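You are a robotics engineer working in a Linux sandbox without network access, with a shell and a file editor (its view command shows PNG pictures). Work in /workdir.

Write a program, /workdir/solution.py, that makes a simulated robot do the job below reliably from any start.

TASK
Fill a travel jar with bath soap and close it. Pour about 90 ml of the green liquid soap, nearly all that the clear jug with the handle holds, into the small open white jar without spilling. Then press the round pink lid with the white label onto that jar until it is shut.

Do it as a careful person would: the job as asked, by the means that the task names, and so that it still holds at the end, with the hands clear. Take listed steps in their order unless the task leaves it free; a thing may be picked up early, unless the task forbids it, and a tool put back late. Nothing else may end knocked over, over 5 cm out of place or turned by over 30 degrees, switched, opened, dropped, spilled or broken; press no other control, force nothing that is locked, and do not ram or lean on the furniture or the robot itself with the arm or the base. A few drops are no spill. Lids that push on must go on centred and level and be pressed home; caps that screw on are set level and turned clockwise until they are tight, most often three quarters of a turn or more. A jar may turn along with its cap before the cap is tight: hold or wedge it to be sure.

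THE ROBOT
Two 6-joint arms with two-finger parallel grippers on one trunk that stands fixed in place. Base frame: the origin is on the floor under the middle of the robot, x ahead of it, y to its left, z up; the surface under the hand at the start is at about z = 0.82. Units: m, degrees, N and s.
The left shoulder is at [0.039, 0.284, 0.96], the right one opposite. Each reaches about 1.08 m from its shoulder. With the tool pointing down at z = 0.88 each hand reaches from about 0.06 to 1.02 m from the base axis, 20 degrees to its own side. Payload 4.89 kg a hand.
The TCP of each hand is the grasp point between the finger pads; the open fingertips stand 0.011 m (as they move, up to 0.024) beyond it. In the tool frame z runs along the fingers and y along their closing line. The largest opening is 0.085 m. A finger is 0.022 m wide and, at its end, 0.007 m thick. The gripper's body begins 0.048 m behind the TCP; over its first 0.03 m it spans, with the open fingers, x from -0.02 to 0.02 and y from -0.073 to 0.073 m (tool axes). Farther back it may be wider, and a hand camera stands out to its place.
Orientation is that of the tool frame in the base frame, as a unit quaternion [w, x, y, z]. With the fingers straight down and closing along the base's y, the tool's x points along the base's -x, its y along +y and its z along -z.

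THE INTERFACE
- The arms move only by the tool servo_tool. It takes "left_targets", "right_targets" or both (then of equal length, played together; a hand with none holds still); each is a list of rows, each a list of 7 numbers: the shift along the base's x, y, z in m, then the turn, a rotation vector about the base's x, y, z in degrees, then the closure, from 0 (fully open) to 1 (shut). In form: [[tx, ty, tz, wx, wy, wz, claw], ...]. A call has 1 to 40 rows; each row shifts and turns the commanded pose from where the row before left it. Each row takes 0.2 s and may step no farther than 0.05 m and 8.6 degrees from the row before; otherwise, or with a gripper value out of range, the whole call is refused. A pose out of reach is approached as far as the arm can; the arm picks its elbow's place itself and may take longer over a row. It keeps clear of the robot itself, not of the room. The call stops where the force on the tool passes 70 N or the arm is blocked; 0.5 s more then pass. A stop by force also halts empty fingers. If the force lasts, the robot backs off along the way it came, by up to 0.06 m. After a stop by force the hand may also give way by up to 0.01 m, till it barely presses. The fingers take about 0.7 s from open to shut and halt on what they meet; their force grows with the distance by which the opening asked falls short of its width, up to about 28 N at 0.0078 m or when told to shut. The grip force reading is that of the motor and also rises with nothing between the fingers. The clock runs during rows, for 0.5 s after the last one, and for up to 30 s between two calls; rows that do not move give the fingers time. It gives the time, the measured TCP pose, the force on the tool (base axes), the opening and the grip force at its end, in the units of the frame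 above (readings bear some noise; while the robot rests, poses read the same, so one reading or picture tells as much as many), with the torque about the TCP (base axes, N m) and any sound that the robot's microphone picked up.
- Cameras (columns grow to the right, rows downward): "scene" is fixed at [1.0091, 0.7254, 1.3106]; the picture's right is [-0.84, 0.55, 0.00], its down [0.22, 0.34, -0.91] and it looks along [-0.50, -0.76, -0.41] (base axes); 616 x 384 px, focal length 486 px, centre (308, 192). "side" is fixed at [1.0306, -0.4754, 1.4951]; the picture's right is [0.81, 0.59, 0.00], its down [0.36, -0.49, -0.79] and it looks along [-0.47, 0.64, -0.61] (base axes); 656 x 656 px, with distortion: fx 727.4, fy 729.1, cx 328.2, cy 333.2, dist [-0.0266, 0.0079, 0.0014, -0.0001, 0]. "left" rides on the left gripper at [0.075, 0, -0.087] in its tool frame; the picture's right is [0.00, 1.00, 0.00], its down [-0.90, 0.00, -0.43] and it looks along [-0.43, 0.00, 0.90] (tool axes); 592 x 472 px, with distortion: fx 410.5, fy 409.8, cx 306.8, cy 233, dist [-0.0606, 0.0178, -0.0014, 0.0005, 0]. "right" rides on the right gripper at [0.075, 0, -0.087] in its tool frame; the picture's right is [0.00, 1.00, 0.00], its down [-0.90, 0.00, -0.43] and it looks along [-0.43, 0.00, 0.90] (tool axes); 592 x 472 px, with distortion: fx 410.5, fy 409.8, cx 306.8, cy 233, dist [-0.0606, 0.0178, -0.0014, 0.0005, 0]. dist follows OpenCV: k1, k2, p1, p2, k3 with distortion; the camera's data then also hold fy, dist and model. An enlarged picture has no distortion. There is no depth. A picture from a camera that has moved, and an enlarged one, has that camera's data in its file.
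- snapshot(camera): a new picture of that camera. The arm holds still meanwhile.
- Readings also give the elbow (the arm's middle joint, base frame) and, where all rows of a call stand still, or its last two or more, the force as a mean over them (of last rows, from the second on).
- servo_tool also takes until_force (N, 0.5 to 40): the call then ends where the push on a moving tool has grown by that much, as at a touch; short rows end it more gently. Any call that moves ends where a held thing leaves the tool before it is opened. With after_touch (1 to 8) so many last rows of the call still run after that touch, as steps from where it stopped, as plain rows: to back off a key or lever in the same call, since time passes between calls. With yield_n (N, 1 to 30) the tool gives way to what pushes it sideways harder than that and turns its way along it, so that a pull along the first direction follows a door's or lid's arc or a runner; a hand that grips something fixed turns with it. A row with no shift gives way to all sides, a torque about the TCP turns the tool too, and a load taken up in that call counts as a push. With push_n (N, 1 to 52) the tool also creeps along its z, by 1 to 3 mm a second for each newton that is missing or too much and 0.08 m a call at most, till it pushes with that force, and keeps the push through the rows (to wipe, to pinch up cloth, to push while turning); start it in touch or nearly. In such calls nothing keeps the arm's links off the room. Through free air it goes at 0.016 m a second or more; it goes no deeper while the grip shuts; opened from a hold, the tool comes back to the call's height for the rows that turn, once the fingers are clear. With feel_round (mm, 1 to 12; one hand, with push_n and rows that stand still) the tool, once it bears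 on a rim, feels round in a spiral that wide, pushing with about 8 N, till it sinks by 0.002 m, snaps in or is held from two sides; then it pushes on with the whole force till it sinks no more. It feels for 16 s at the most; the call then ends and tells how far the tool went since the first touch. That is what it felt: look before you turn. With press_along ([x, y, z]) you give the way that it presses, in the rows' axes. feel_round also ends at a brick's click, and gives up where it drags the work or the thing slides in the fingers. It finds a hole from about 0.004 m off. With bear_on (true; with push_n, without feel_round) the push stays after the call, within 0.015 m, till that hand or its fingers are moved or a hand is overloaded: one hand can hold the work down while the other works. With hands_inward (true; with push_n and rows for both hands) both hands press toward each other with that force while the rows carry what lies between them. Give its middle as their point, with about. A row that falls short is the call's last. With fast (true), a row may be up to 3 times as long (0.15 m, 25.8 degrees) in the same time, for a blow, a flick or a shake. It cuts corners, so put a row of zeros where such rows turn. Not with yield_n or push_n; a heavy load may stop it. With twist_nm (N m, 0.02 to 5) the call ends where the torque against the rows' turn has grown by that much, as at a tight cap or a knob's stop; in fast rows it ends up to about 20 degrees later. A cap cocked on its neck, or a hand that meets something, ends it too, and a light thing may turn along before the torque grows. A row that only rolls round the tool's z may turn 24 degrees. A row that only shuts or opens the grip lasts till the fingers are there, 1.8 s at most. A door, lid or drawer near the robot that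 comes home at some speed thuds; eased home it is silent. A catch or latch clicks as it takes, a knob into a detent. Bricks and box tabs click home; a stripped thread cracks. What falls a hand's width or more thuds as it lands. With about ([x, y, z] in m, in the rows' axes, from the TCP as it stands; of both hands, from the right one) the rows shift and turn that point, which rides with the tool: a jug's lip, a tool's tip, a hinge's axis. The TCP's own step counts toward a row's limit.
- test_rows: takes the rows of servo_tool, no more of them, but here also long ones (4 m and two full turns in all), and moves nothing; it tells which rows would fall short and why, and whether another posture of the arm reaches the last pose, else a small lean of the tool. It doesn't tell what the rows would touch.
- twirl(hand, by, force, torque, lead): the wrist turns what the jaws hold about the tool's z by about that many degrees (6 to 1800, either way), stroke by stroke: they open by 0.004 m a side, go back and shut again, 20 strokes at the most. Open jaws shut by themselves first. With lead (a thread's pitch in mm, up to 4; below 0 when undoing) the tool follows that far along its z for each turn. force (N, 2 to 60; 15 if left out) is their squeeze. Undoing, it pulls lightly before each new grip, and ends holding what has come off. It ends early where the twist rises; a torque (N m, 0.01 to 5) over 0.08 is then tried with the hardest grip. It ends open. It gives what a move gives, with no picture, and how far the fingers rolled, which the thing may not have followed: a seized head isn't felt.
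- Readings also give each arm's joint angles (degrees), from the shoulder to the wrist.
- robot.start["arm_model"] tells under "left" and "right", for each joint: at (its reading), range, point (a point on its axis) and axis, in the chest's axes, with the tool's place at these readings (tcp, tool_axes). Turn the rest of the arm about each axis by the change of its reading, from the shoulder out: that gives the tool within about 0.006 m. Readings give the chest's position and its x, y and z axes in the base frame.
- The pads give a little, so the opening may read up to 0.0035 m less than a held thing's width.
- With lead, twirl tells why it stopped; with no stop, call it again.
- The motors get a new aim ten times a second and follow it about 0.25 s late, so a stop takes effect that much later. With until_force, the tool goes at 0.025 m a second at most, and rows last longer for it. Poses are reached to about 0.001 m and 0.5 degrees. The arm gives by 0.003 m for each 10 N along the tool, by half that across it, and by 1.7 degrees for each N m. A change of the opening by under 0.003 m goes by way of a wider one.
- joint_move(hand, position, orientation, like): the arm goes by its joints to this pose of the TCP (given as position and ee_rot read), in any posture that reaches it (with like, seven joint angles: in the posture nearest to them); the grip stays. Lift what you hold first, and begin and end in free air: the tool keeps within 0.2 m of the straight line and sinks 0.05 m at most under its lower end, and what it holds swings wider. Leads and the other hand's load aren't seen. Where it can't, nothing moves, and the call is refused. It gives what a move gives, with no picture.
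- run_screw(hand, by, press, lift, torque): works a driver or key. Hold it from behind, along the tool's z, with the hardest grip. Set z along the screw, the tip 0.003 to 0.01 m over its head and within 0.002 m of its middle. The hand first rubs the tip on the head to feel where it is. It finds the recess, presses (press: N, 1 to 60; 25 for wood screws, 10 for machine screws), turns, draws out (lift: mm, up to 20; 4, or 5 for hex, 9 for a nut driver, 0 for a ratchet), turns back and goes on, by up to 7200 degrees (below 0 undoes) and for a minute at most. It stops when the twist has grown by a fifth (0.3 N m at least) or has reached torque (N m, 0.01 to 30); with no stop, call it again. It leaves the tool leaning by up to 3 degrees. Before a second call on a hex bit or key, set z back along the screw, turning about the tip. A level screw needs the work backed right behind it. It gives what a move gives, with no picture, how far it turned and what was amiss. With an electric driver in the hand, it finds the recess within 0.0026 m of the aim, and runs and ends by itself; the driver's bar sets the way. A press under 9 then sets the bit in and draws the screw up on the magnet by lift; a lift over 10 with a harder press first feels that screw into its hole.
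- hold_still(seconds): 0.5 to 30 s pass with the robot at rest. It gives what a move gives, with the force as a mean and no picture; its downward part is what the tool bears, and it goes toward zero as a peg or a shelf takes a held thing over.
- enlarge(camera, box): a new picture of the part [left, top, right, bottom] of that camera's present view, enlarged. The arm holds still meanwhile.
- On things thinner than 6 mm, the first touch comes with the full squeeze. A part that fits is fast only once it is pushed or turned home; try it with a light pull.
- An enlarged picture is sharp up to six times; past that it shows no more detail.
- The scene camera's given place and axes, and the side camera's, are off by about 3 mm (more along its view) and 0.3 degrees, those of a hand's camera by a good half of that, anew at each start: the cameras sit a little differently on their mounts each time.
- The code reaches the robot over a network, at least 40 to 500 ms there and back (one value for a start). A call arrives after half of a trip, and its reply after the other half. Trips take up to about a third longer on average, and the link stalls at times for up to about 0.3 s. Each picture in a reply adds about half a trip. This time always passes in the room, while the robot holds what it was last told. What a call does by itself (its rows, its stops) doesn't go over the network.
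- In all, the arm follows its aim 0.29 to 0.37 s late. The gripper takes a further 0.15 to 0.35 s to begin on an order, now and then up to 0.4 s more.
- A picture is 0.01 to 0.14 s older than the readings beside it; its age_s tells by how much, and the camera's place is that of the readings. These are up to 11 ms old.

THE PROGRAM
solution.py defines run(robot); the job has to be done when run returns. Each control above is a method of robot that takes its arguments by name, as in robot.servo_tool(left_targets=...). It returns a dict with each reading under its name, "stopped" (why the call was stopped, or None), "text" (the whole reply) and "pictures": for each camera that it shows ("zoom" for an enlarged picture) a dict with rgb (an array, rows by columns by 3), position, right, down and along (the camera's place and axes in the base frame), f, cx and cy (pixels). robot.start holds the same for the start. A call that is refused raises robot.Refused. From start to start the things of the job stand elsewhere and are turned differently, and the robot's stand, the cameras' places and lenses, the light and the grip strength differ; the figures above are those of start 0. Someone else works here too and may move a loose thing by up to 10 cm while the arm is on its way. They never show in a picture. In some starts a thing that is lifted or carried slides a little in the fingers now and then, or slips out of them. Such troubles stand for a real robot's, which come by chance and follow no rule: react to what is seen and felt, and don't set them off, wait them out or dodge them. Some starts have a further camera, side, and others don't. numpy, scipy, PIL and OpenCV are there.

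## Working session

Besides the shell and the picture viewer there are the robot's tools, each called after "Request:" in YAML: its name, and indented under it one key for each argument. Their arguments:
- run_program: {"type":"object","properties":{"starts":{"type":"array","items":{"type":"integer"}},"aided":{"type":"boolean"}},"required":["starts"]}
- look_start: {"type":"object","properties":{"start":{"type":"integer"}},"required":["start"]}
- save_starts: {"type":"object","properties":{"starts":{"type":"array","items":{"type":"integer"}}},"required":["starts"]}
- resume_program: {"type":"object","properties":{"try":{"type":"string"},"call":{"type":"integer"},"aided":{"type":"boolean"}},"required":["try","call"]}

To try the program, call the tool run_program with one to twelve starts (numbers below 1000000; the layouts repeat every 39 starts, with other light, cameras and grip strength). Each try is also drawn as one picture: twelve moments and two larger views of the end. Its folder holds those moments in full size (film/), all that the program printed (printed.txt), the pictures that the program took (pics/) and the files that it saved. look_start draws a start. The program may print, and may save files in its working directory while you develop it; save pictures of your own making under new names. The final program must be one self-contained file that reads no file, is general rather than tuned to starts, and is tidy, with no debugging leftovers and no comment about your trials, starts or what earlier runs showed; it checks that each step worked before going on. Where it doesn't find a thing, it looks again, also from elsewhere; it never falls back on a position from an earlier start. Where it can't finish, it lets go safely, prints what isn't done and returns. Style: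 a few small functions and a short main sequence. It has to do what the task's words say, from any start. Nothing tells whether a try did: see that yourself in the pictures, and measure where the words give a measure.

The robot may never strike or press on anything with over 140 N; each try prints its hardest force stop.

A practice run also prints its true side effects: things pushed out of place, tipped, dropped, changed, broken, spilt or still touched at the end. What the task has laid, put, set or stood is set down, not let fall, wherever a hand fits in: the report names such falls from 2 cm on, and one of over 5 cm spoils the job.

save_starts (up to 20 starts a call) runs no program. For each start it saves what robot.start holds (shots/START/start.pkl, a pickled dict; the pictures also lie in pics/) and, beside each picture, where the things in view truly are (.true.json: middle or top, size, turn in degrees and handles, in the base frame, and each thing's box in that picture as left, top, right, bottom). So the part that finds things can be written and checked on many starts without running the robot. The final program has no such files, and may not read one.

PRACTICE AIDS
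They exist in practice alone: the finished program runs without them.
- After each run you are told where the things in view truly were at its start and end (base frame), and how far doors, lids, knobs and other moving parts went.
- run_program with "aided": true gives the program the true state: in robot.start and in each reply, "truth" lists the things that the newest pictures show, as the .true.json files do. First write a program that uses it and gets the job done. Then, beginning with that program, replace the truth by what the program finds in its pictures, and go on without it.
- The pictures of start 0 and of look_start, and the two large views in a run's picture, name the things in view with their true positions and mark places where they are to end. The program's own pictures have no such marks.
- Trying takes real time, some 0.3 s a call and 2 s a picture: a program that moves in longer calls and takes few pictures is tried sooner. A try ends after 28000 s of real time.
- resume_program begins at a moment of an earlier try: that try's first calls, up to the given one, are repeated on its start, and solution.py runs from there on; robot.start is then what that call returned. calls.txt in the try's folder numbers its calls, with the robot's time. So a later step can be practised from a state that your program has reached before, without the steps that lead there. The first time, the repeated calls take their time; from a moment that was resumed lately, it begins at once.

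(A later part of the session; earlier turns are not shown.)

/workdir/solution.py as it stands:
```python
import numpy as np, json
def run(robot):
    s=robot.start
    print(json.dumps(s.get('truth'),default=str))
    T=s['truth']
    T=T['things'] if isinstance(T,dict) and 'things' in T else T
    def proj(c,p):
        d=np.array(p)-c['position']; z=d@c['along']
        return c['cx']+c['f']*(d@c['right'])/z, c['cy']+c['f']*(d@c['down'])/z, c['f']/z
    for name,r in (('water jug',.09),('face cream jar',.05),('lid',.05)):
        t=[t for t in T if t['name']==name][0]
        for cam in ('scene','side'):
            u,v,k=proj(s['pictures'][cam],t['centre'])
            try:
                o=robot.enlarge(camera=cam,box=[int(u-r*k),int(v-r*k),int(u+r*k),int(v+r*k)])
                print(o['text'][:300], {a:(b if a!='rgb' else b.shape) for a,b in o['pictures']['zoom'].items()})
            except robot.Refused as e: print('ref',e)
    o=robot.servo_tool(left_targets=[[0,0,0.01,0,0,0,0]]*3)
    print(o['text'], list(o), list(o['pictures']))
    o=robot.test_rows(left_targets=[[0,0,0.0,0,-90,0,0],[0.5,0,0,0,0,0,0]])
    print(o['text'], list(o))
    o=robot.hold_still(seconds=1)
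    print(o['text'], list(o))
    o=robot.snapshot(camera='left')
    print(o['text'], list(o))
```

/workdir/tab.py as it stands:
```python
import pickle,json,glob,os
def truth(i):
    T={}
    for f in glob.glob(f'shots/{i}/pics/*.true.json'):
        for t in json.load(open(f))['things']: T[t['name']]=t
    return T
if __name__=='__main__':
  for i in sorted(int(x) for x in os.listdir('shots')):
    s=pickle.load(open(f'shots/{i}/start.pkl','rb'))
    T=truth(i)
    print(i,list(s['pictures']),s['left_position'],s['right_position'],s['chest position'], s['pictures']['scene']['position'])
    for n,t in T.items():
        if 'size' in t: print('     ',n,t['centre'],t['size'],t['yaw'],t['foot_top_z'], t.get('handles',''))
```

View /workdir/pics/m1.png

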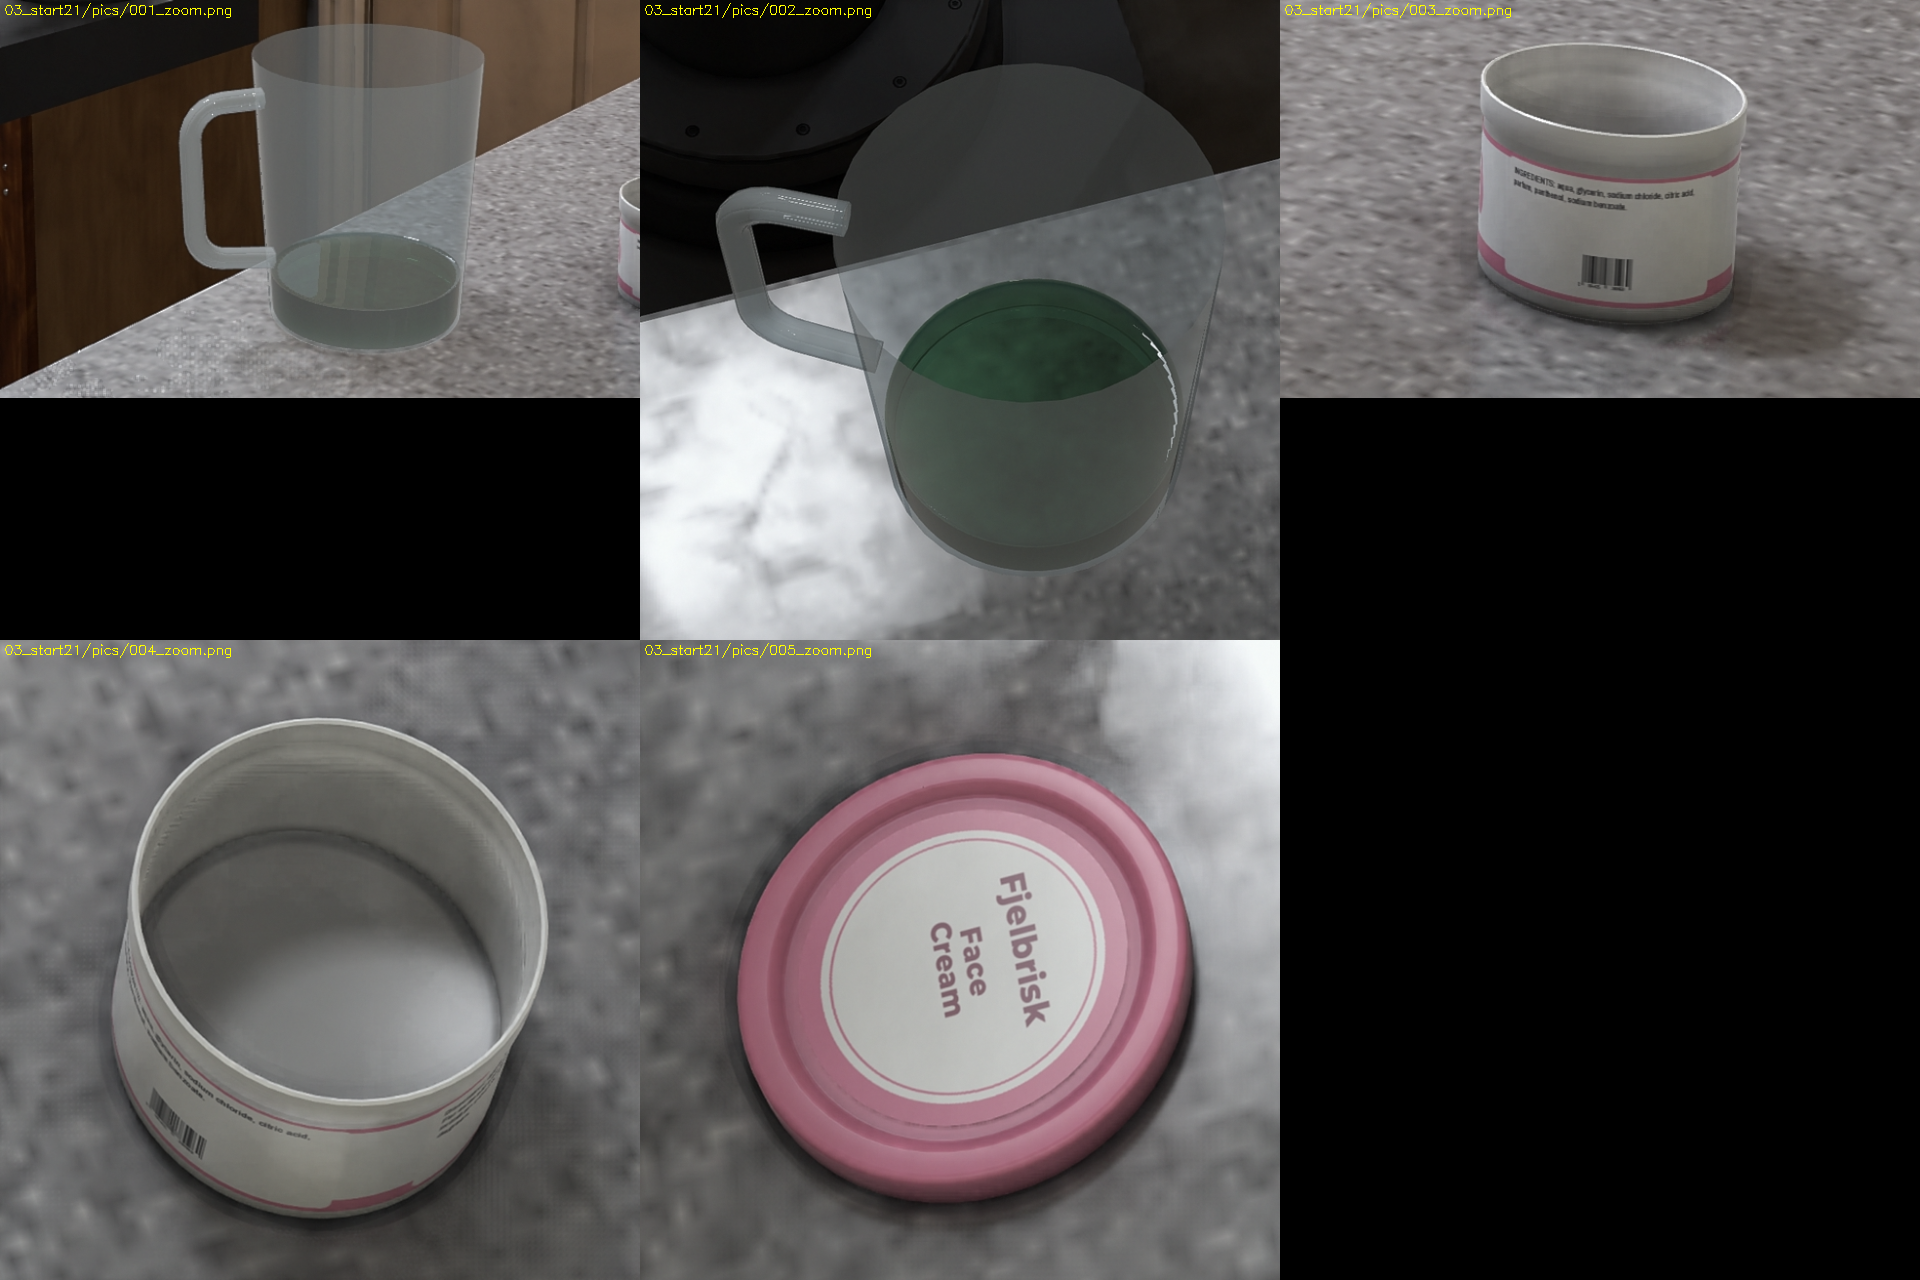

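```bash
cd /workdir; cat > dev.py <<'E'
import json,cv2,numpy as np
def load(f):
    c=json.load(open(f.replace('.png','.json')))
    for k in ('position','right','down','along','dist'):
        if k in c: c[k]=np.array(c[k],float)
    c['rgb']=cv2.imread(f)[:,:,::-1].copy()
    return c
def project(c,P):
    d=np.asarray(P,float)-c['position']
    z=d@c['along']; x=d@c['right']/z; y=d@c['down']/z
    if 'dist' in c:
        k1,k2,p1,p2,k3=c['dist']; r=x*x+y*y; g=1+k1*r+k2*r*r+k3*r**3
        x,y=x*g+2*p1*x*y+p2*(r+2*x*x),y*g+p1*(r+2*y*y)+2*p2*x*y
    return np.stack([c['cx']+c['f']*x,c['cy']+c.get('fy',c['f'])*y],-1)
def circle(c,r,z,n=60):
    a=np.linspace(0,2*np.pi,n,endpoint=False)
    return np.stack([c[0]+r*np.cos(a),c[1]+r*np.sin(a),np.full(n,z)],-1)
def plane_view(c,o,ex,ey,xs,ys):
    X,Y=np.meshgrid(xs,ys)
    uv=project(c,np.asarray(o)+X[...,None]*np.asarray(ex)+Y[...,None]*np.asarray(ey)).astype(np.float32)
    return cv2.remap(c['rgb'],uv[...,0]-.5,uv[...,1]-.5,cv2.INTER_CUBIC)
def ray(c,u,v):
    return c['along']+c['right']*(u-c['cx'])/c['f']+c['down']*(v-c['cy'])/c.get('fy',c['f'])
E
cat > t1.py <<'E'
from dev import *
c=load('runs/003_start21/pics/001_zoom.png')
a=np.radians(151+90); h=np.array([np.cos(a),np.sin(a),0])
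o=np.array([0.687,-0.026,0.82])-0.019*h
xs=np.arange(-.07,.11,.0002); ys=np.arange(.15,-.02,-.0002)
outs=[]
for f in ('001','002'):
    c=load(f'runs/003_start21/pics/{f}_zoom.png')
    im=plane_view(c,o,h,[0,0,1],xs,ys)
    im=np.clip(im*1.5,0,255).astype(np.uint8)
    for k in range(-7,11): cv2.line(im,((k+7)*50,0),((k+7)*50,2000),(255,255,0) if k==0 else (0,160,160),1); cv2.putText(im,str(k),((k+7)*50,12),0,.4,(255,255,0))
    for k in range(-2,16): cv2.line(im,(0,(15-k)*50),(2000,(15-k)*50),(255,255,0) if k==0 else (0,160,160),1); cv2.putText(im,str(k),(0,(15-k)*50),0,.4,(255,255,0))
    outs.append(im)
cv2.imwrite('pics/m1.png',np.hstack(outs)[:,:,::-1])
E
python t1.py
```

```text
(no output)
```

View /workdir/pics/m1.png

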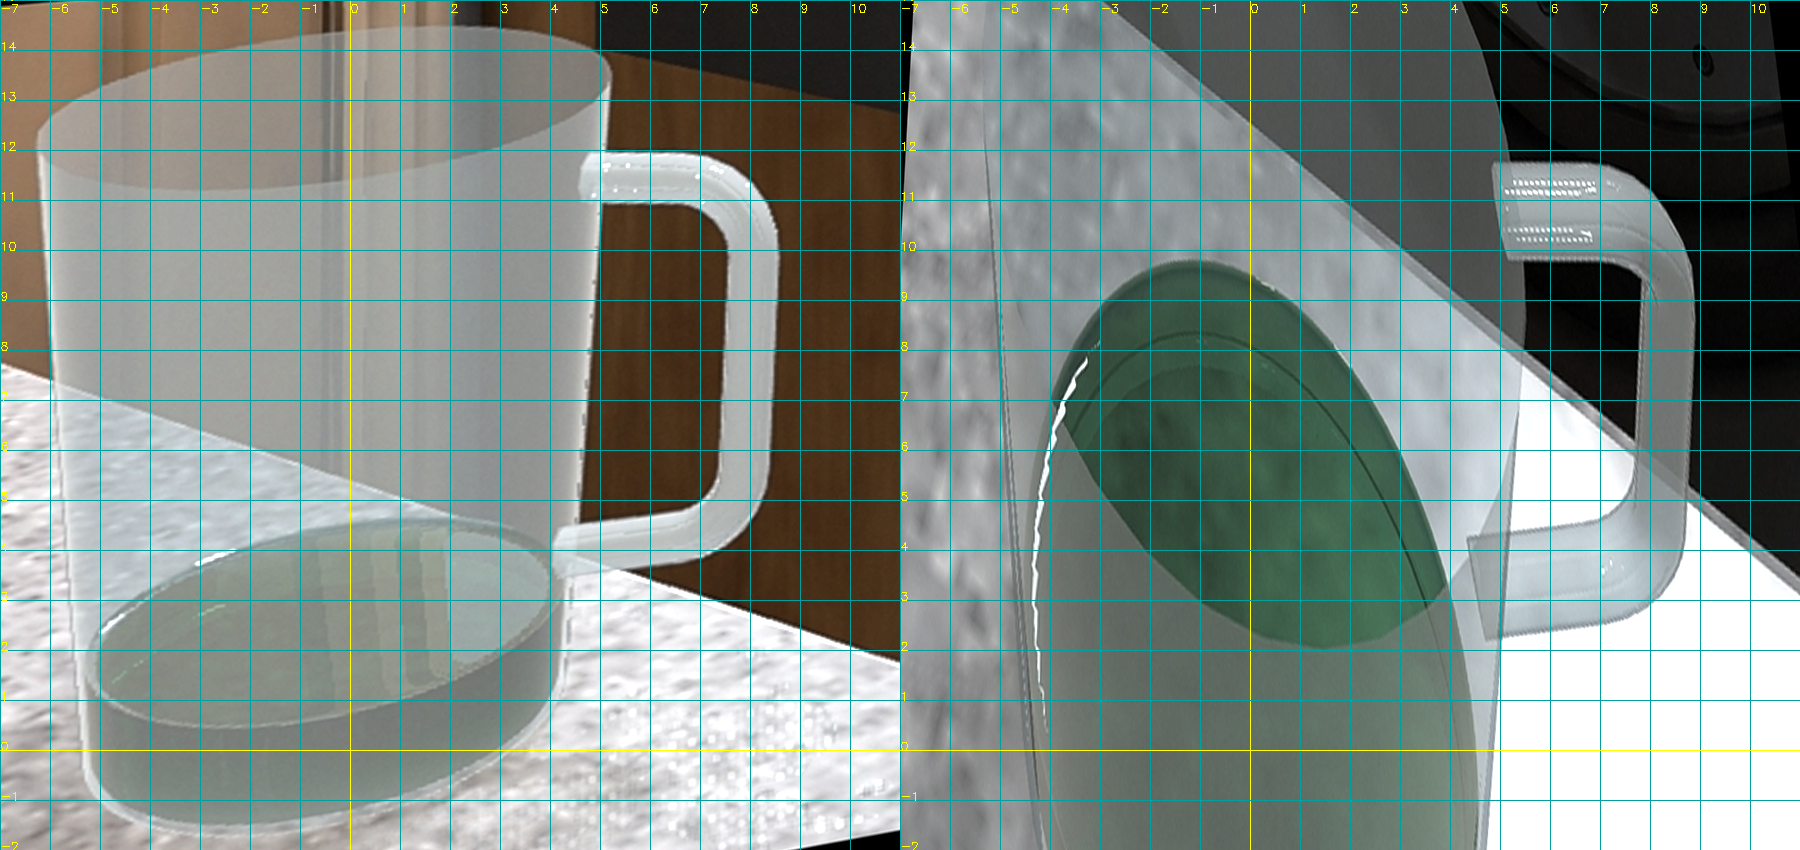

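```bash
cd /workdir; cat > kin.py <<'E'
import numpy as np,pickle
from scipy.spatial.transform import Rotation as Rot
def pose(p=(0,0,0),yaw=0,pitch=0):
    T=np.eye(4); T[:3,:3]=Rot.from_euler('ZY',[yaw,pitch],degrees=True).as_matrix(); T[:3,3]=p; return T
def ik(hand,T):
    T=T.copy()
    if hand=='left':
        M=np.diag([1,-1,1,1.]); T=M@T@M
    p=T[:3,3]-[0.06,-0.42,0.96]; x,y,z=T[:3,:3].T
    w=p-0.242*z
    r=np.hypot(w[0],w[1])
    q1=np.arctan2(w[1],w[0])-np.arcsin(0.134/r)
    e=np.array([np.cos(q1),np.sin(q1),0]); n=np.array([-np.sin(q1),np.cos(q1),0])
    a=np.cross(z,n); s=np.linalg.norm(a); a/=s
    q5=np.degrees(np.arccos(z@n))
    j=w-0.1*a; u,v=j@e,j[2]
    d=np.hypot(u,v)
    c=(d*d-.425**2-.392**2)/(2*.425*.392)
    if c>1: return None
    q3=np.arccos(c)
    q2=np.arctan2(u,v)-np.arctan2(.392*np.sin(q3),.425+.392*np.cos(q3))
    q4=q2+q3+np.arctan2(a[2],a@e)
    q6=np.arctan2(-(n@x),n@y)
    return np.array([*np.degrees([q1,q2,q3,q4]),q5,np.degrees(q6)])
if __name__=='__main__':
    s=pickle.load(open('shots/0/start.pkl','rb'))
    for h in('left','right'):
        print(ik(h,pose(s[h+'_position'],0,180)),s[h+'_joint angles'])
    from tab import truth
    for i in range(27):
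        T=truth(i); j=T['water jug']; hd=(j['yaw']+90)%360
        c=np.array(j['centre'][:2])-.019*np.array([np.cos(np.radians(hd)),np.sin(np.radians(hd))])
        jar=T['face cream jar']['centre']
        print(i,c.round(2),hd,jar[:2])
        for h in('left','right'):
          for a in (30,):
            G=pose((.083,0,.09),180,180-a)
            q=ik(h,pose((*c,.82),hd)@G)
            if q is None: print('   ',h,a,'no');continue
            out=[]
            for head in range(90,271,30):
                qs=[ik(h,pose((*jar[:2],.89),head,-t)@pose((.052,0,-.125))@G) for t in (50,70,100)]
                out.append('--------' if any(k is None for k in qs) else '%3d/%4d'%(min(k[2] for k in qs),qs[-1][5]))
            print('   ',h,a,q[[2,5]].round(),out)
E
python kin.py
```

```text
[ 8.62179787 -0.46829322 80.87706191 80.4087687  90.         -8.62179787] [8.6, -0.5, 0.0, 80.9, 80.4, 90.0, 8.6]
[ 4.38780185 12.39070051 79.97788664 92.36858715 90.         -4.38780185] [4.4, 12.4, 0.0, 80.0, 92.4, 90.0, 4.4]
0 [0.71 0.3 ] 336.0 [0.748, -0.034]
    left 30 [  30. -163.] ['--------', '--------', '--------', '--------', '--------', ' 30/ -42', ' 41/-113']
    right 30 no
1 [0.62 0.21] 71.0 [0.744, -0.05]
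    left 30 [ 96. 124.] ['--------', '--------', '--------', '--------', '--------', ' 30/ -43', ' 38/-116']
    right 30 no
2 [ 0.71 -0.01] 165.0 [0.888, -0.263]
    left 30 [105. -10.] ['--------', '--------', '--------', '--------', '--------', '--------', '--------']
    right 30 [ 94. -45.] [' 36/ -55', '--------', '--------', '--------', '--------', '--------', '--------']
3 [0.64 0.4 ] 71.0 [0.621, -0.015]
    left 30 [ 87. 140.] ['--------', '--------', '--------', '--------', ' 25/ -18', ' 70/ -42', ' 73/-113']
    right 30 no
4 [0.68 0.27] 179.0 [0.774, -0.025]
    left 30 [129.  -1.] ['--------', '--------', '--------', '--------', '--------', ' 12/ -40', ' 34/-110']
    right 30 [ 58. -46.] [' 44/-100', ' 19/ -36', '--------', '--------', '--------', '--------', '--------']
5 [0.62 0.13] 285.0 [0.788, 0.013]
    left 30 [  61. -138.] ['--------', '--------', '--------', '--------', '--------', '--------', ' 37/-102']
    right 30 [83. 85.] [' 31/-108', '--------', '--------', '--------', '--------', '--------', '--------']
6 [0.67 0.26] 215.0 [0.642, 0.062]
    left 30 [116. -48.] [' 29/  25', '--------', '--------', '--------', ' 27/ -15', ' 68/ -33', ' 79/ -92']
    right 30 [80. -5.] [' 61/-122', ' 63/ -47', '--------', '--------', '--------', '--------', '--------']
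7 [0.73 0.37] 157.0 [0.77, 0.177]
    left 30 [123.  39.] [' 23/  37', '--------', '--------', '--------', '--------', ' 28/ -25', ' 64/ -65']
    right 30 no
8 [0.73 0.28] 167.0 [0.873, -0.228]
    left 30 [123.  15.] ['--------', '--------', '--------', '--------', '--------', '--------', '--------']
    right 30 [ 32. -58.] [' 39/ -59', '--------', '--------', '--------', '--------', '--------', '--------']
9 [0.65 0.25] 188.0 [0.575, 0.115]
    left 30 [130. -15.] [' 60/  26', ' 33/  11', ' 17/   3', ' 32/  -4', ' 56/ -13', ' 83/ -29', ' 95/ -75']
    right 30 [ 72. -37.] [' 64/-135', ' 67/ -58', ' 25/ -23', '--------', '--------', '--------', '--------']
10 [ 0.61 -0.05] 279.0 [0.739, -0.015]
    left 30 [  19. -143.] ['--------', '--------', '--------', '--------', '--------', ' 35/ -40', ' 47/-109']
    right 30 [102.  96.] [' 52/-103', ' 37/ -37', '--------', '--------', '--------', '--------', '--------']
11 [0.61 0.38] 152.0 [0.685, 0.049]
    left 30 [139.  54.] ['--------', '--------', '--------', '--------', '--------', ' 57/ -34', ' 69/ -95']
    right 30 no
12 [0.72 0.18] 147.0 [0.655, -0.056]
    left 30 [119.  30.] ['--------', '--------', '--------', '--------', '--------', ' 60/ -46', ' 60/-121']
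    right 30 [ 41. -78.] [' 76/ -93', ' 65/ -34', ' 17/ -15', '--------', '--------', '--------', ' 21/  26']
13 [0.6 0.2] 293.0 [0.741, 0.008]
    left 30 [  70. -140.] ['--------', '--------', '--------', '--------', '--------', ' 36/ -38', ' 51/-104']
    right 30 [71. 88.] [' 48/-108', ' 35/ -39', '--------', '--------', '--------', '--------', '--------']
14 [0.63 0.22] 300.0 [0.742, -0.016]
    left 30 [  63. -143.] ['--------', '--------', '--------', '--------', '--------', ' 34/ -40', ' 46/-109']
    right 30 [53. 96.] [' 52/-102', ' 36/ -37', '--------', '--------', '--------', '--------', '--------']
15 [0.62 0.08] 348.0 [0.798, 0.079]
    left 30 [ 36. 175.] ['--------', '--------', '--------', '--------', '--------', '--------', ' 46/ -87']
    right 30 [ 17. 149.] ['--------', '--------', '--------', '--------', '--------', '--------', '--------']
16 [0.69 0.1 ] 111.0 [0.802, 0.043]
    left 30 [108.  67.] ['--------', '--------', '--------', '--------', '--------', '--------', ' 38/ -95']
    right 30 [   7. -115.] [' 10/-113', '--------', '--------', '--------', '--------', '--------', '--------']
17 [0.65 0.36] 26.0 [0.642, 0.151]
    left 30 [ 61. 168.] [' 54/  31', ' 11/  13', '--------', '--------', ' 37/ -12', ' 69/ -26', ' 88/ -67']
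    right 30 no
18 [0.64 0.17] 140.0 [0.643, -0.013]
    left 30 [129.  38.] ['--------', '--------', '--------', '--------', '  2/ -18', ' 65/ -41', ' 69/-112']
    right 30 [ 50. -90.] [' 73/-105', ' 66/ -38', ' 16/ -17', '--------', '--------', '--------', '--------']
19 [0.65 0.18] 184.0 [0.659, -0.005]
    left 30 [126. -18.] ['--------', '--------', '--------', '--------', '--------', ' 62/ -40', ' 67/-109']
    right 30 [ 84. -37.] [' 68/-107', ' 62/ -39', '--------', '--------', '--------', '--------', '--------']
20 [0.61 0.24] 253.0 [0.693, -0.05]
    left 30 [100. -99.] ['--------', '--------', '--------', '--------', '--------', ' 50/ -45', ' 52/-118']
    right 30 [89. 37.] [' 68/ -95', ' 54/ -34', '--------', '--------', '--------', '--------', '--------']
21 [ 0.7  -0.01] 241.0 [0.801, 0.106]
    left 30 [  56. -102.] ['--------', '--------', '--------', '--------', '--------', '--------', ' 49/ -81']
    right 30 [106.  47.] ['--------', '--------', '--------', '--------', '--------', '--------', '--------']
22 [0.66 0.17] 176.0 [0.555, 0.018]
    left 30 [126.  -9.] [' 38/  21', '--------', '--------', ' 17/  -7', ' 54/ -17', ' 85/ -39', ' 87/-106']
    right 30 [ 79. -46.] [' 83/-116', ' 84/ -44', ' 50/ -19', '--------', '--------', '--------', ' 23/  19']
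23 [0.72 0.22] 90.0 [0.6, 0.168]
    left 30 [ 91. 104.] [' 66/  30', ' 39/  13', ' 20/   4', ' 29/  -3', ' 52/ -11', ' 78/ -25', ' 96/ -61']
    right 30 no
24 [0.66 0.31] 134.0 [0.795, -0.077]
    left 30 [126.  64.] ['--------', '--------', '--------', '--------', '--------', '--------', '--------']
    right 30 no
25 [0.64 0.16] 131.0 [0.692, -0.073]
    left 30 [127.  48.] ['--------', '--------', '--------', '--------', '--------', ' 48/ -47', ' 48/-122']
    right 30 [  42. -100.] [' 71/ -89', ' 55/ -32', '--------', '--------', '--------', '--------', '  8/  28']
26 [0.57 0.15] 20.0 [0.733, 0.106]
    left 30 [ 72. 158.] ['--------', '--------', '--------', '--------', '--------', ' 43/ -30', ' 66/ -80']
    right 30 no
```

```bash
cd /workdir; cat > t2.py <<'E'
from kin import *
from tab import truth
import sys
def ok(q,m=18): return q is not None and m<q[2]<160 and 12<q[4]<168 and -60<q[3]<265
def options(c,hd,jar,As,psis=(0,)):
    res=[]
    for h in('left','right'):
      for a in As:
        G=pose((.083,0,.09),180,180-a)
        if not all(ok(ik(h,pose((*c,z),hd)@G@pose((0,0,-b)))) for z,b in((.82,0),(.92,0),(.82,.07))): continue
        for psi in psis:
          for head in range(0,360,15):
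            if all(ok(ik(h,pose((*jar[:2],z),head,-t)@pose((.052,0,-.125),psi)@G)) for t,z in ((50,.99),(72,.91),(100,.885))):
                res.append((round(np.cos(np.radians(head)),2),h,a,psi,head))
    return sorted(res)
L=[]
for i in range(27):
    T=truth(i); j=T['water jug']; hd=(j['yaw']+90)%360
    c=np.array(j['centre'][:2])-.019*np.array([np.cos(np.radians(hd)),np.sin(np.radians(hd))])
    jar=np.array(T['face cream jar']['centre'][:2]); lid=np.array(T['lid']['centre'][:2])
    L.append((c,hd,jar,lid))
    print(i,(c-lid).round(2),(jar-lid).round(2),options(c,hd,jar,(30,))[:1],options(c,hd,jar,(0,15,30,45,60))[:1])
rng=np.random.default_rng(0)
for As,ps in (((30,),(0,)),((0,15,30,45),(0,)),((0,15,30,45,60),(0,)),((0,15,30,45),(-25,0,25))):
    out=[]
    for k in range(200):
        c,_,_,l1=L[rng.integers(27)]; _,_,jar,l2=L[rng.integers(27)]
        c=c-l1+l2+rng.uniform(-.04,.04,2); jar=jar+rng.uniform(-.04,.04,2); hd=rng.uniform(0,360)
        o=options(c,hd,jar,As,ps)
        out.append(o[0][0] if o else 9)
    out=np.array(out); print(As,ps,[(t,(out<=t).mean()) for t in(0,.3,.5,.75,1)])
E
python t2.py
```

```text
0 [-0.04  0.48] [-0.    0.15] [] [(np.float64(-0.0), 'left', 0, 0, 270)]
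1 [-0.08  0.39] [0.04 0.13] [(np.float64(-0.5), 'left', 30, 0, 240)] [(np.float64(-0.5), 'left', 30, 0, 240)]
2 [-0.04  0.17] [ 0.14 -0.08] [(np.float64(0.26), 'right', 30, 0, 285)] [(np.float64(0.26), 'right', 30, 0, 285)]
3 [-0.06  0.53] [-0.08  0.12] [(np.float64(-0.87), 'left', 30, 0, 210)] [(np.float64(-1.0), 'left', 60, 0, 180)]
4 [-0.02  0.45] [0.07 0.16] [(np.float64(-0.5), 'right', 30, 0, 120)] [(np.float64(-0.5), 'right', 30, 0, 120)]
5 [-0.08  0.31] [0.09 0.19] [(np.float64(-0.26), 'left', 30, 0, 255)] [(np.float64(-0.26), 'left', 15, 0, 255)]
6 [-0.03  0.44] [-0.06  0.24] [(np.float64(-0.87), 'left', 30, 0, 210)] [(np.float64(-1.0), 'left', 60, 0, 180)]
7 [-0.02  0.55] [0.02 0.36] [(np.float64(-0.5), 'left', 30, 0, 240)] [(np.float64(-0.71), 'left', 60, 0, 225)]
8 [-0.02  0.41] [ 0.12 -0.1 ] [] []
9 [0.   0.38] [-0.08  0.24] [(np.float64(-1.0), 'left', 30, 0, 180)] [(np.float64(-1.0), 'left', 15, 0, 180)]
10 [-0.04  0.18] [0.09 0.22] [(np.float64(-0.5), 'right', 30, 0, 120)] [(np.float64(-0.71), 'right', 60, 0, 135)]
11 [-0.04  0.51] [0.04 0.18] [(np.float64(-0.71), 'left', 30, 0, 225)] [(np.float64(-0.97), 'left', 60, 0, 195)]
12 [-0.03  0.41] [-0.09  0.17] [(np.float64(-0.87), 'right', 30, 0, 150)] [(np.float64(-1.0), 'right', 60, 0, 180)]
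13 [-0.05  0.38] [0.09 0.19] [(np.float64(-0.5), 'left', 30, 0, 240)] [(np.float64(-0.71), 'right', 60, 0, 135)]
14 [-0.07  0.45] [0.04 0.21] [(np.float64(-0.5), 'left', 30, 0, 240)] [(np.float64(-0.71), 'right', 60, 0, 135)]
15 [-0.08  0.26] [0.1  0.26] [] [(np.float64(-0.26), 'left', 15, 0, 255)]
16 [-0.06  0.28] [0.05 0.22] [(np.float64(-0.26), 'left', 30, 0, 255)] [(np.float64(-0.26), 'left', 15, 0, 255)]
17 [-0.05  0.49] [-0.06  0.28] [(np.float64(-0.87), 'left', 30, 0, 210)] [(np.float64(-0.87), 'left', 15, 0, 210)]
18 [-0.01  0.4 ] [-0.01  0.22] [(np.float64(-0.87), 'right', 30, 0, 150)] [(np.float64(-1.0), 'right', 60, 0, 180)]
19 [-0.05  0.36] [-0.04  0.18] [(np.float64(-0.71), 'left', 30, 0, 225)] [(np.float64(-0.97), 'left', 60, 0, 195)]
20 [-0.04  0.42] [0.04 0.13] [(np.float64(-0.71), 'right', 30, 0, 135)] [(np.float64(-0.87), 'right', 60, 0, 150)]
21 [-0.05  0.17] [0.05 0.29] [(np.float64(-0.26), 'left', 30, 0, 255)] [(np.float64(-0.5), 'left', 45, 0, 240)]
22 [0.01 0.35] [-0.09  0.2 ] [(np.float64(-1.0), 'left', 30, 0, 180)] [(np.float64(-1.0), 'left', 30, 0, 180)]
23 [0.07 0.35] [-0.05  0.3 ] [(np.float64(-1.0), 'left', 30, 0, 180)] [(np.float64(-1.0), 'left', 30, 0, 180)]
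24 [-0.04  0.49] [0.1 0.1] [] [(np.float64(0.26), 'left', 0, 0, 285)]
25 [-0.01  0.34] [0.04 0.11] [(np.float64(-0.71), 'right', 30, 0, 135)] [(np.float64(-0.71), 'left', 45, 0, 225)]
26 [-0.08  0.28] [0.08 0.24] [(np.float64(-0.5), 'left', 30, 0, 240)] [(np.float64(-0.71), 'left', 45, 0, 225)]
(30,) (0,) [(0, np.float64(0.77)), (0.3, np.float64(0.77)), (0.5, np.float64(0.8)), (0.75, np.float64(0.8)), (1, np.float64(0.8))]
(0, 15, 30, 45) (0,) [(0, np.float64(0.81)), (0.3, np.float64(0.89)), (0.5, np.float64(0.92)), (0.75, np.float64(0.92)), (1, np.float64(0.92))]
(0, 15, 30, 45, 60) (0,) [(0, np.float64(0.845)), (0.3, np.float64(0.94)), (0.5, np.float64(0.955)), (0.75, np.float64(0.955)), (1, np.float64(0.955))]
(0, 15, 30, 45) (-25, 0, 25) [(0, np.float64(0.94)), (0.3, np.float64(0.95)), (0.5, np.float64(0.95)), (0.75, np.float64(0.95)), (1, np.float64(0.95))]
```

```bash
cd /workdir; cat > base.py <<'E'
import numpy as np, json, cv2
from scipy.spatial.transform import Rotation as Rot
np.set_printoptions(precision=4,suppress=True)
TABLE=0.82
def pose(p=(0,0,0),yaw=0,pitch=0):
    T=np.eye(4); T[:3,:3]=Rot.from_euler('ZY',[yaw,pitch],degrees=True).as_matrix(); T[:3,3]=p; return T
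def project(c,P):
    d=np.asarray(P,float)-c['position']
    z=d@c['along']; x=d@c['right']/z; y=d@c['down']/z
    if 'dist' in c:
        k1,k2,p1,p2,k3=c['dist']; r=x*x+y*y; g=1+k1*r+k2*r*r+k3*r**3
        x,y=x*g+2*p1*x*y+p2*(r+2*x*x),y*g+p1*(r+2*y*y)+2*p2*x*y
    return np.stack([c['cx']+c['f']*x,c['cy']+c.get('fy',c['f'])*y],-1)
class Hand:
    def __init__(s,robot,name):
        s.robot,s.name=robot,name; s.read(robot.start)
        s.claw=0 if s.width>.08 else 1
    def read(s,r):
        s.r=r; w,x,y,z=r[s.name+'_ee_rot']
        s.T=pose(r[s.name+'_position']); s.T[:3,:3]=Rot.from_quat([x,y,z,w]).as_matrix()
        s.width=r[s.name+'_gripper_width']
        return r
    def rows(s,poses,step,turn):
        a=s.T; rows=[]
        for b in poses:
            d=b[:3,3]-a[:3,3]; w=Rot.from_matrix(b[:3,:3]@a[:3,:3].T).as_rotvec(degrees=True)
            n=int(max(np.linalg.norm(d)/step,np.linalg.norm(w)/turn))+1
            rows+=[[*(d/n).tolist(),*(w/n).tolist(),s.claw]]*n; a=b
        return rows
    def play(s,rows,**kw):
        for i in range(0,len(rows),40):
            r=s.read(s.robot.servo_tool(**{s.name+'_targets':rows[i:i+40]},**kw))
            if r['stopped']: print('STOP',r['stopped']); break
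        extra=[l for l in r['text'].split('\n') if not l.startswith(('left_','right_','chest','time_s','left joints','right joints'))]
        print('  t',r['time_s'],s.name,s.T[:3,3],'w',s.width,'F',r[s.name+'_wrist_force'],r.get(s.name+'_mean force',''),'Tq',r[s.name+'_torque'],'ff',r[s.name+'_finger_force'],r[s.name+'_joint angles'],extra)
        return r
    def go(s,*poses,step=.035,turn=7,**kw):
        r=s.play(s.rows(poses,step,turn),**kw)
        print('     err',(s.T[:3,3]-poses[-1][:3,3])*1000,Rot.from_matrix(s.T[:3,:3]@poses[-1][:3,:3].T).as_rotvec(degrees=True).round(2))
        return r
    def grip(s,claw):
        s.claw=claw; return s.play([[0,0,0,0,0,0,claw]]*3)
def zoom(robot,cam,c,p,r):
    u,v=project(c,p); k=c['f']*r/((np.array(p)-c['position'])@c['along']); H,W=c['rgb'].shape[:2]
    try:
        return robot.enlarge(camera=cam,box=[int(max(0,u-k)),int(max(0,v-k)),int(min(W,u+k)),int(min(H,v+k))])
    except robot.Refused as e: print('ref',e)
def handcam(robot,h):
    s=robot.start; c=dict(s['pictures'][h.name]); T0=Hand(robot,h.name).T; D=h.T@np.linalg.inv(T0)
    c['position']=D[:3,:3]@c['position']+D[:3,3]
    for k in('right','down','along'): c[k]=D[:3,:3]@c[k]
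    return c
def tr(r,name): return [t for t in r['truth'] if t['name']==name][0]
def up(T,dz): return pose((0,0,dz))@T
def view_pose(p,dist,az,lean):
    # camera at dist from p, in direction az, lean degrees from vertical; p on the optical axis + 6 deg up
    return pose(p,az,lean)@pose((0,0,dist),180,180)@pose(pitch=25.5+6)@pose((-.075,0,.087))
E
cat > p1.py <<'E'
def run(robot):
    s=robot.start; L=Hand(robot,'left'); R=Hand(robot,'right')
    j=tr(s,'water jug'); hd=j['yaw']+90; jar=tr(s,'face cream jar')['centre'][:2]
    J=pose((*j['centre'][:2],TABLE),hd)@pose((-.019,0,0))
    G=pose((.083,0,.09),180,180-30)
    R.go(view_pose((*jar,.86),.42,-80,40))
    rc=robot.snapshot(camera='right')['pictures']['right']
    L.go(view_pose((*J[:2,3],.84),.36,180,0))
    r=robot.snapshot(camera='left'); print(r['truth'])
    L.claw=.45
    L.go(J@G@pose((0,0,-.07)))
    r=robot.snapshot(camera='left'); print(r['truth'])
    L.go(J@G,step=.01,until_force=6)
    r=robot.snapshot(camera='left'); print(r['truth'])
    print(robot.hold_still(seconds=5)['left_mean force'])
    L.grip(1)
    L.go(up(L.T,.1),step=.01)
    print(robot.hold_still(seconds=5)['left_mean force'])
    r=robot.snapshot(camera='left'); print(r['truth'])
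    head=190
    def P(t,z): return pose((*jar,z),head)@pose((.008,0,0),0,-t)@pose((.052,0,-.125))@G
    def zz(t): return .869+.018+.12*np.sin(np.radians(max(0,80-t)))
    L.go(P(30,1.02),P(60,zz(60)),P(68,zz(68)),step=.012,turn=3)
    for t in (71,74,77,80,82,84,86,88,92,100):
        L.go(P(t,zz(t)),step=.003,turn=.4)
        zoom(robot,'right',rc,(*jar,.87),.05)
        r=robot.hold_still(seconds=5); print(t,r['left_mean force'],r['left_torque'])
        r=zoom(robot,'right',rc,(*jar,.87),.05); print(r['truth'])
        if t in(74,84): robot.snapshot(camera='left'); zoom(robot,'scene',s['pictures']['scene'],(jar[0]-.04,jar[1],.9),.1)
    L.go(P(80,zz(80)),P(60,zz(60)),turn=2)
    zoom(robot,'right',rc,(*jar,.87),.05)
    L.go(P(30,1.02),up(J@G,.1),up(J@G,.01),step=.015,turn=4)
    print(robot.hold_still(seconds=5)['left_mean force'])
    L.go(up(J@G,-.01),step=.002,until_force=4)
    L.grip(.45)
    L.go(L.T@pose((0,0,-.07)))
    r=robot.snapshot(camera='left'); print(r['truth'])
E
cat base.py p1.py > solution.py
```

```text
(no output)
```

Request:
run_program:
  starts: [9]
  aided: true

```text
start 9: the program ran to its end; ended at 156 s after 66 calls; force stops 0; side effects: none; picture: runs/004_start9/film.png
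truly, at the start (base frame, m): water jug middle [0.632, 0.251, 0.883], turned 98.0 degrees; face cream jar middle [0.575, 0.115, 0.845], turned -127.0 degrees; lid middle [0.65, -0.13, 0.825], turned 0.0 degrees; powder brush middle [0.84, 0.55, 0.89], turned 0.0 degrees; sink stopper middle [0.82, 0.265, 0.835], turned 0.0 degrees; hair dryer switch middle [0.883, 0.302, 0.865], slid to -0.0 (shut 0.0, open 0.012); hair dryer middle [0.863, 0.362, 0.859], turned 150.0 degrees; gold ring middle [0.84, -0.08, 0.823], turned 0.0 degrees; jewelry cleaner start key middle [0.89, -0.158, 0.87], slid to -0.0 (shut 0.0, open 0.002)
truly, at the end (base frame, m): water jug middle [0.632, 0.251, 0.883], turned 98.0 degrees; face cream jar middle [0.575, 0.115, 0.845], turned -127.0 degrees; lid middle [0.65, -0.13, 0.825], turned 0.0 degrees; sink stopper middle [0.82, 0.265, 0.835], turned 0.0 degrees; sponge middle [0.85, 0.11, 0.836]; gold ring middle [0.84, -0.08, 0.823], turned 0.0 degrees; hair dryer switch middle [0.883, 0.302, 0.865], slid to -0.0 (shut 0.0, open 0.012); makeup drawer middle [0.719, 0.433, 0.671], slid to 0.0 (shut 0.0, open 0.37); hair dryer middle [0.863, 0.362, 0.859], turned 150.0 degrees; jewelry cleaner lid middle [0.979, -0.171, 0.926], turned to -0.0 degrees (shut 0.0, open 105.0); curling iron clamp middle [0.954, 0.05, 0.869], turned to -0.0 degrees (shut 0.0, open 18.0); powder brush middle [0.84, 0.55, 0.89], turned 0.0 degrees; jewelry cleaner middle [0.961, -0.17, 0.87], turned -90.0 degrees
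truly, parts that move: hair dryer switch slides from 0 (shut) to 12 (open) mm: -0 at the start, -0 to -0 on the way, -0 at the end; jewelry cleaner start key slides from 0 (shut) to 2 (open) mm: -0 at the start, -0 to -0 on the way, -0 at the end; jewelry cleaner lid turns from 0 (shut) to 105 (open) degrees: -0 at the start, -0 to -0 on the way, -0 at the end; curling iron clamp turns from 0 (shut) to 18 (open) degrees: -0 at the start, -0 to -0 on the way, -0 at the end; makeup drawer slides from 0 (shut) to 370 (open) mm: 0 at the start, 0 to 0 on the way, 0 at the end
]
     err [-0.2228  0.1071  9.7   ] [ 0.05 -0.58 -0.04]
  t 154.1 left [0.5684 0.2422 0.9097] w 0.0471 F [0.2, 0.6, 0.2] [0.12, 0.14, 0.05] Tq [-0.03, -0.01, 0.01] ff 0.0 [8.6, 11.1, 0.0, 130.7, 171.4, 98.1, 14.0] []
  t 155.4 left [0.5328 0.2364 0.9692] w 0.0471 F [-0.9, -0.2, 0.4]  Tq [0.01, 0.01, 0.01] ff 0.0 [10.4, -0.4, 0.0, 131.0, 159.6, 99.1, 15.9] []
     err [-0.2892 -1.1856 -0.7649] [-0.    0.36  0.36]
[{'name': 'water jug', 'centre': [0.632, 0.251, 0.883], 'size': [0.104, 0.142, 0.125], 'yaw': 98.0, 'tilt': 0, 'foot_top_z': [0.82, 0.945]}, {'name': 'face cream jar', 'centre': [0.575, 0.115, 0.845], 'size': [0.064, 0.064, 0.049], 'yaw': -127.0, 'tilt': 0, 'foot_top_z': [0.82, 0.869]}, {'name': 'lid', 'centre': [0.65, -0.13, 0.825], 'size': [0.072, 0.072, 0.01], 'yaw': 0.0, 'tilt': 0, 'foot_top_z': [0.82, 0.829]}, {'name': 'sink stopper', 'centre': [0.82, 0.265, 0.835], 'size': [0.048, 0.048, 0.031], 'yaw': 0.0, 'tilt': 0, 'foot_top_z': [0.82, 0.851]}, {'name': 'sponge', 'centre': [0.85, 0.11, 0.836], 'corners': [[0.892, 0.144, 0.823], [0.803, 0.136, 0.823], [0.808, 0.076, 0.837], [0.897, 0.084, 0.849]], 'top_z': 0.852}, {'name': 'gold ring', 'centre': [0.84, -0.08, 0.823], 'size': [0.024, 0.024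, 0.006], 'yaw': 0.0, 'tilt': 0, 'foot_top_z': [0.82, 0.826]}, {'name': 'hair dryer switch', 'centre': [0.883, 0.302, 0.865], 'handles': [[0.883, 0.302, 0.867]], 'moves': 'slides', 'axis': [0.39, 0.91, 0.14], 'now': -0.0, 'shut_open': [0.0, 0.012]}, {'name': 'makeup drawer', 'centre': [0.719, 0.433, 0.671], 'handles': [[0.505, 0.433, 0.69]], 'moves': 'slides', 'axis': [-1.0, 0.0, 0.0], 'now': 0.0, 'shut_open': [0.0, 0.37]}, {'name': 'hair dryer', 'centre': [0.863, 0.362, 0.859], 'size': [0.19, 0.209, 0.082], 'yaw': 150.0, 'tilt': 0, 'foot_top_z': [0.818, 0.9]}, {'name': 'jewelry cleaner lid', 'centre': [0.979, -0.171, 0.926], 'handles': [[0.904, -0.17, 0.926]], 'moves': 'turns', 'axis': [0.0, 1.0, 0.0], 'pivot': [1.052, -0.17, 0.924], 'now': -0.0, 'shut_open': [0.0, 105.0]}, {'name': 'curling iron clamp', 'centre': [0.954, 0.05, 0.869], 'handles': [[1.032, 0.05, 0.888]], 'moves': 'turns', 'axis': [0.0, 1.0, 0.0], 'pivot': [0.98, 0.05, 0.862], 'now': -0.0, 'shut_open': [0.0, 18.0]}, {'name': 'powder brush', 'centre': [0.84, 0.55, 0.89], 'size': [0.054, 0.054, 0.14], 'yaw': 0.0, 'tilt': 0, 'foot_top_z': [0.82, 0.96]}, {'name': 'jewelry cleaner', 'centre': [0.961, -0.17, 0.87], 'size': [0.184, 0.19, 0.1], 'yaw': -90.0, 'tilt': 0, 'foot_top_z': [0.82, 0.92]}]
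```

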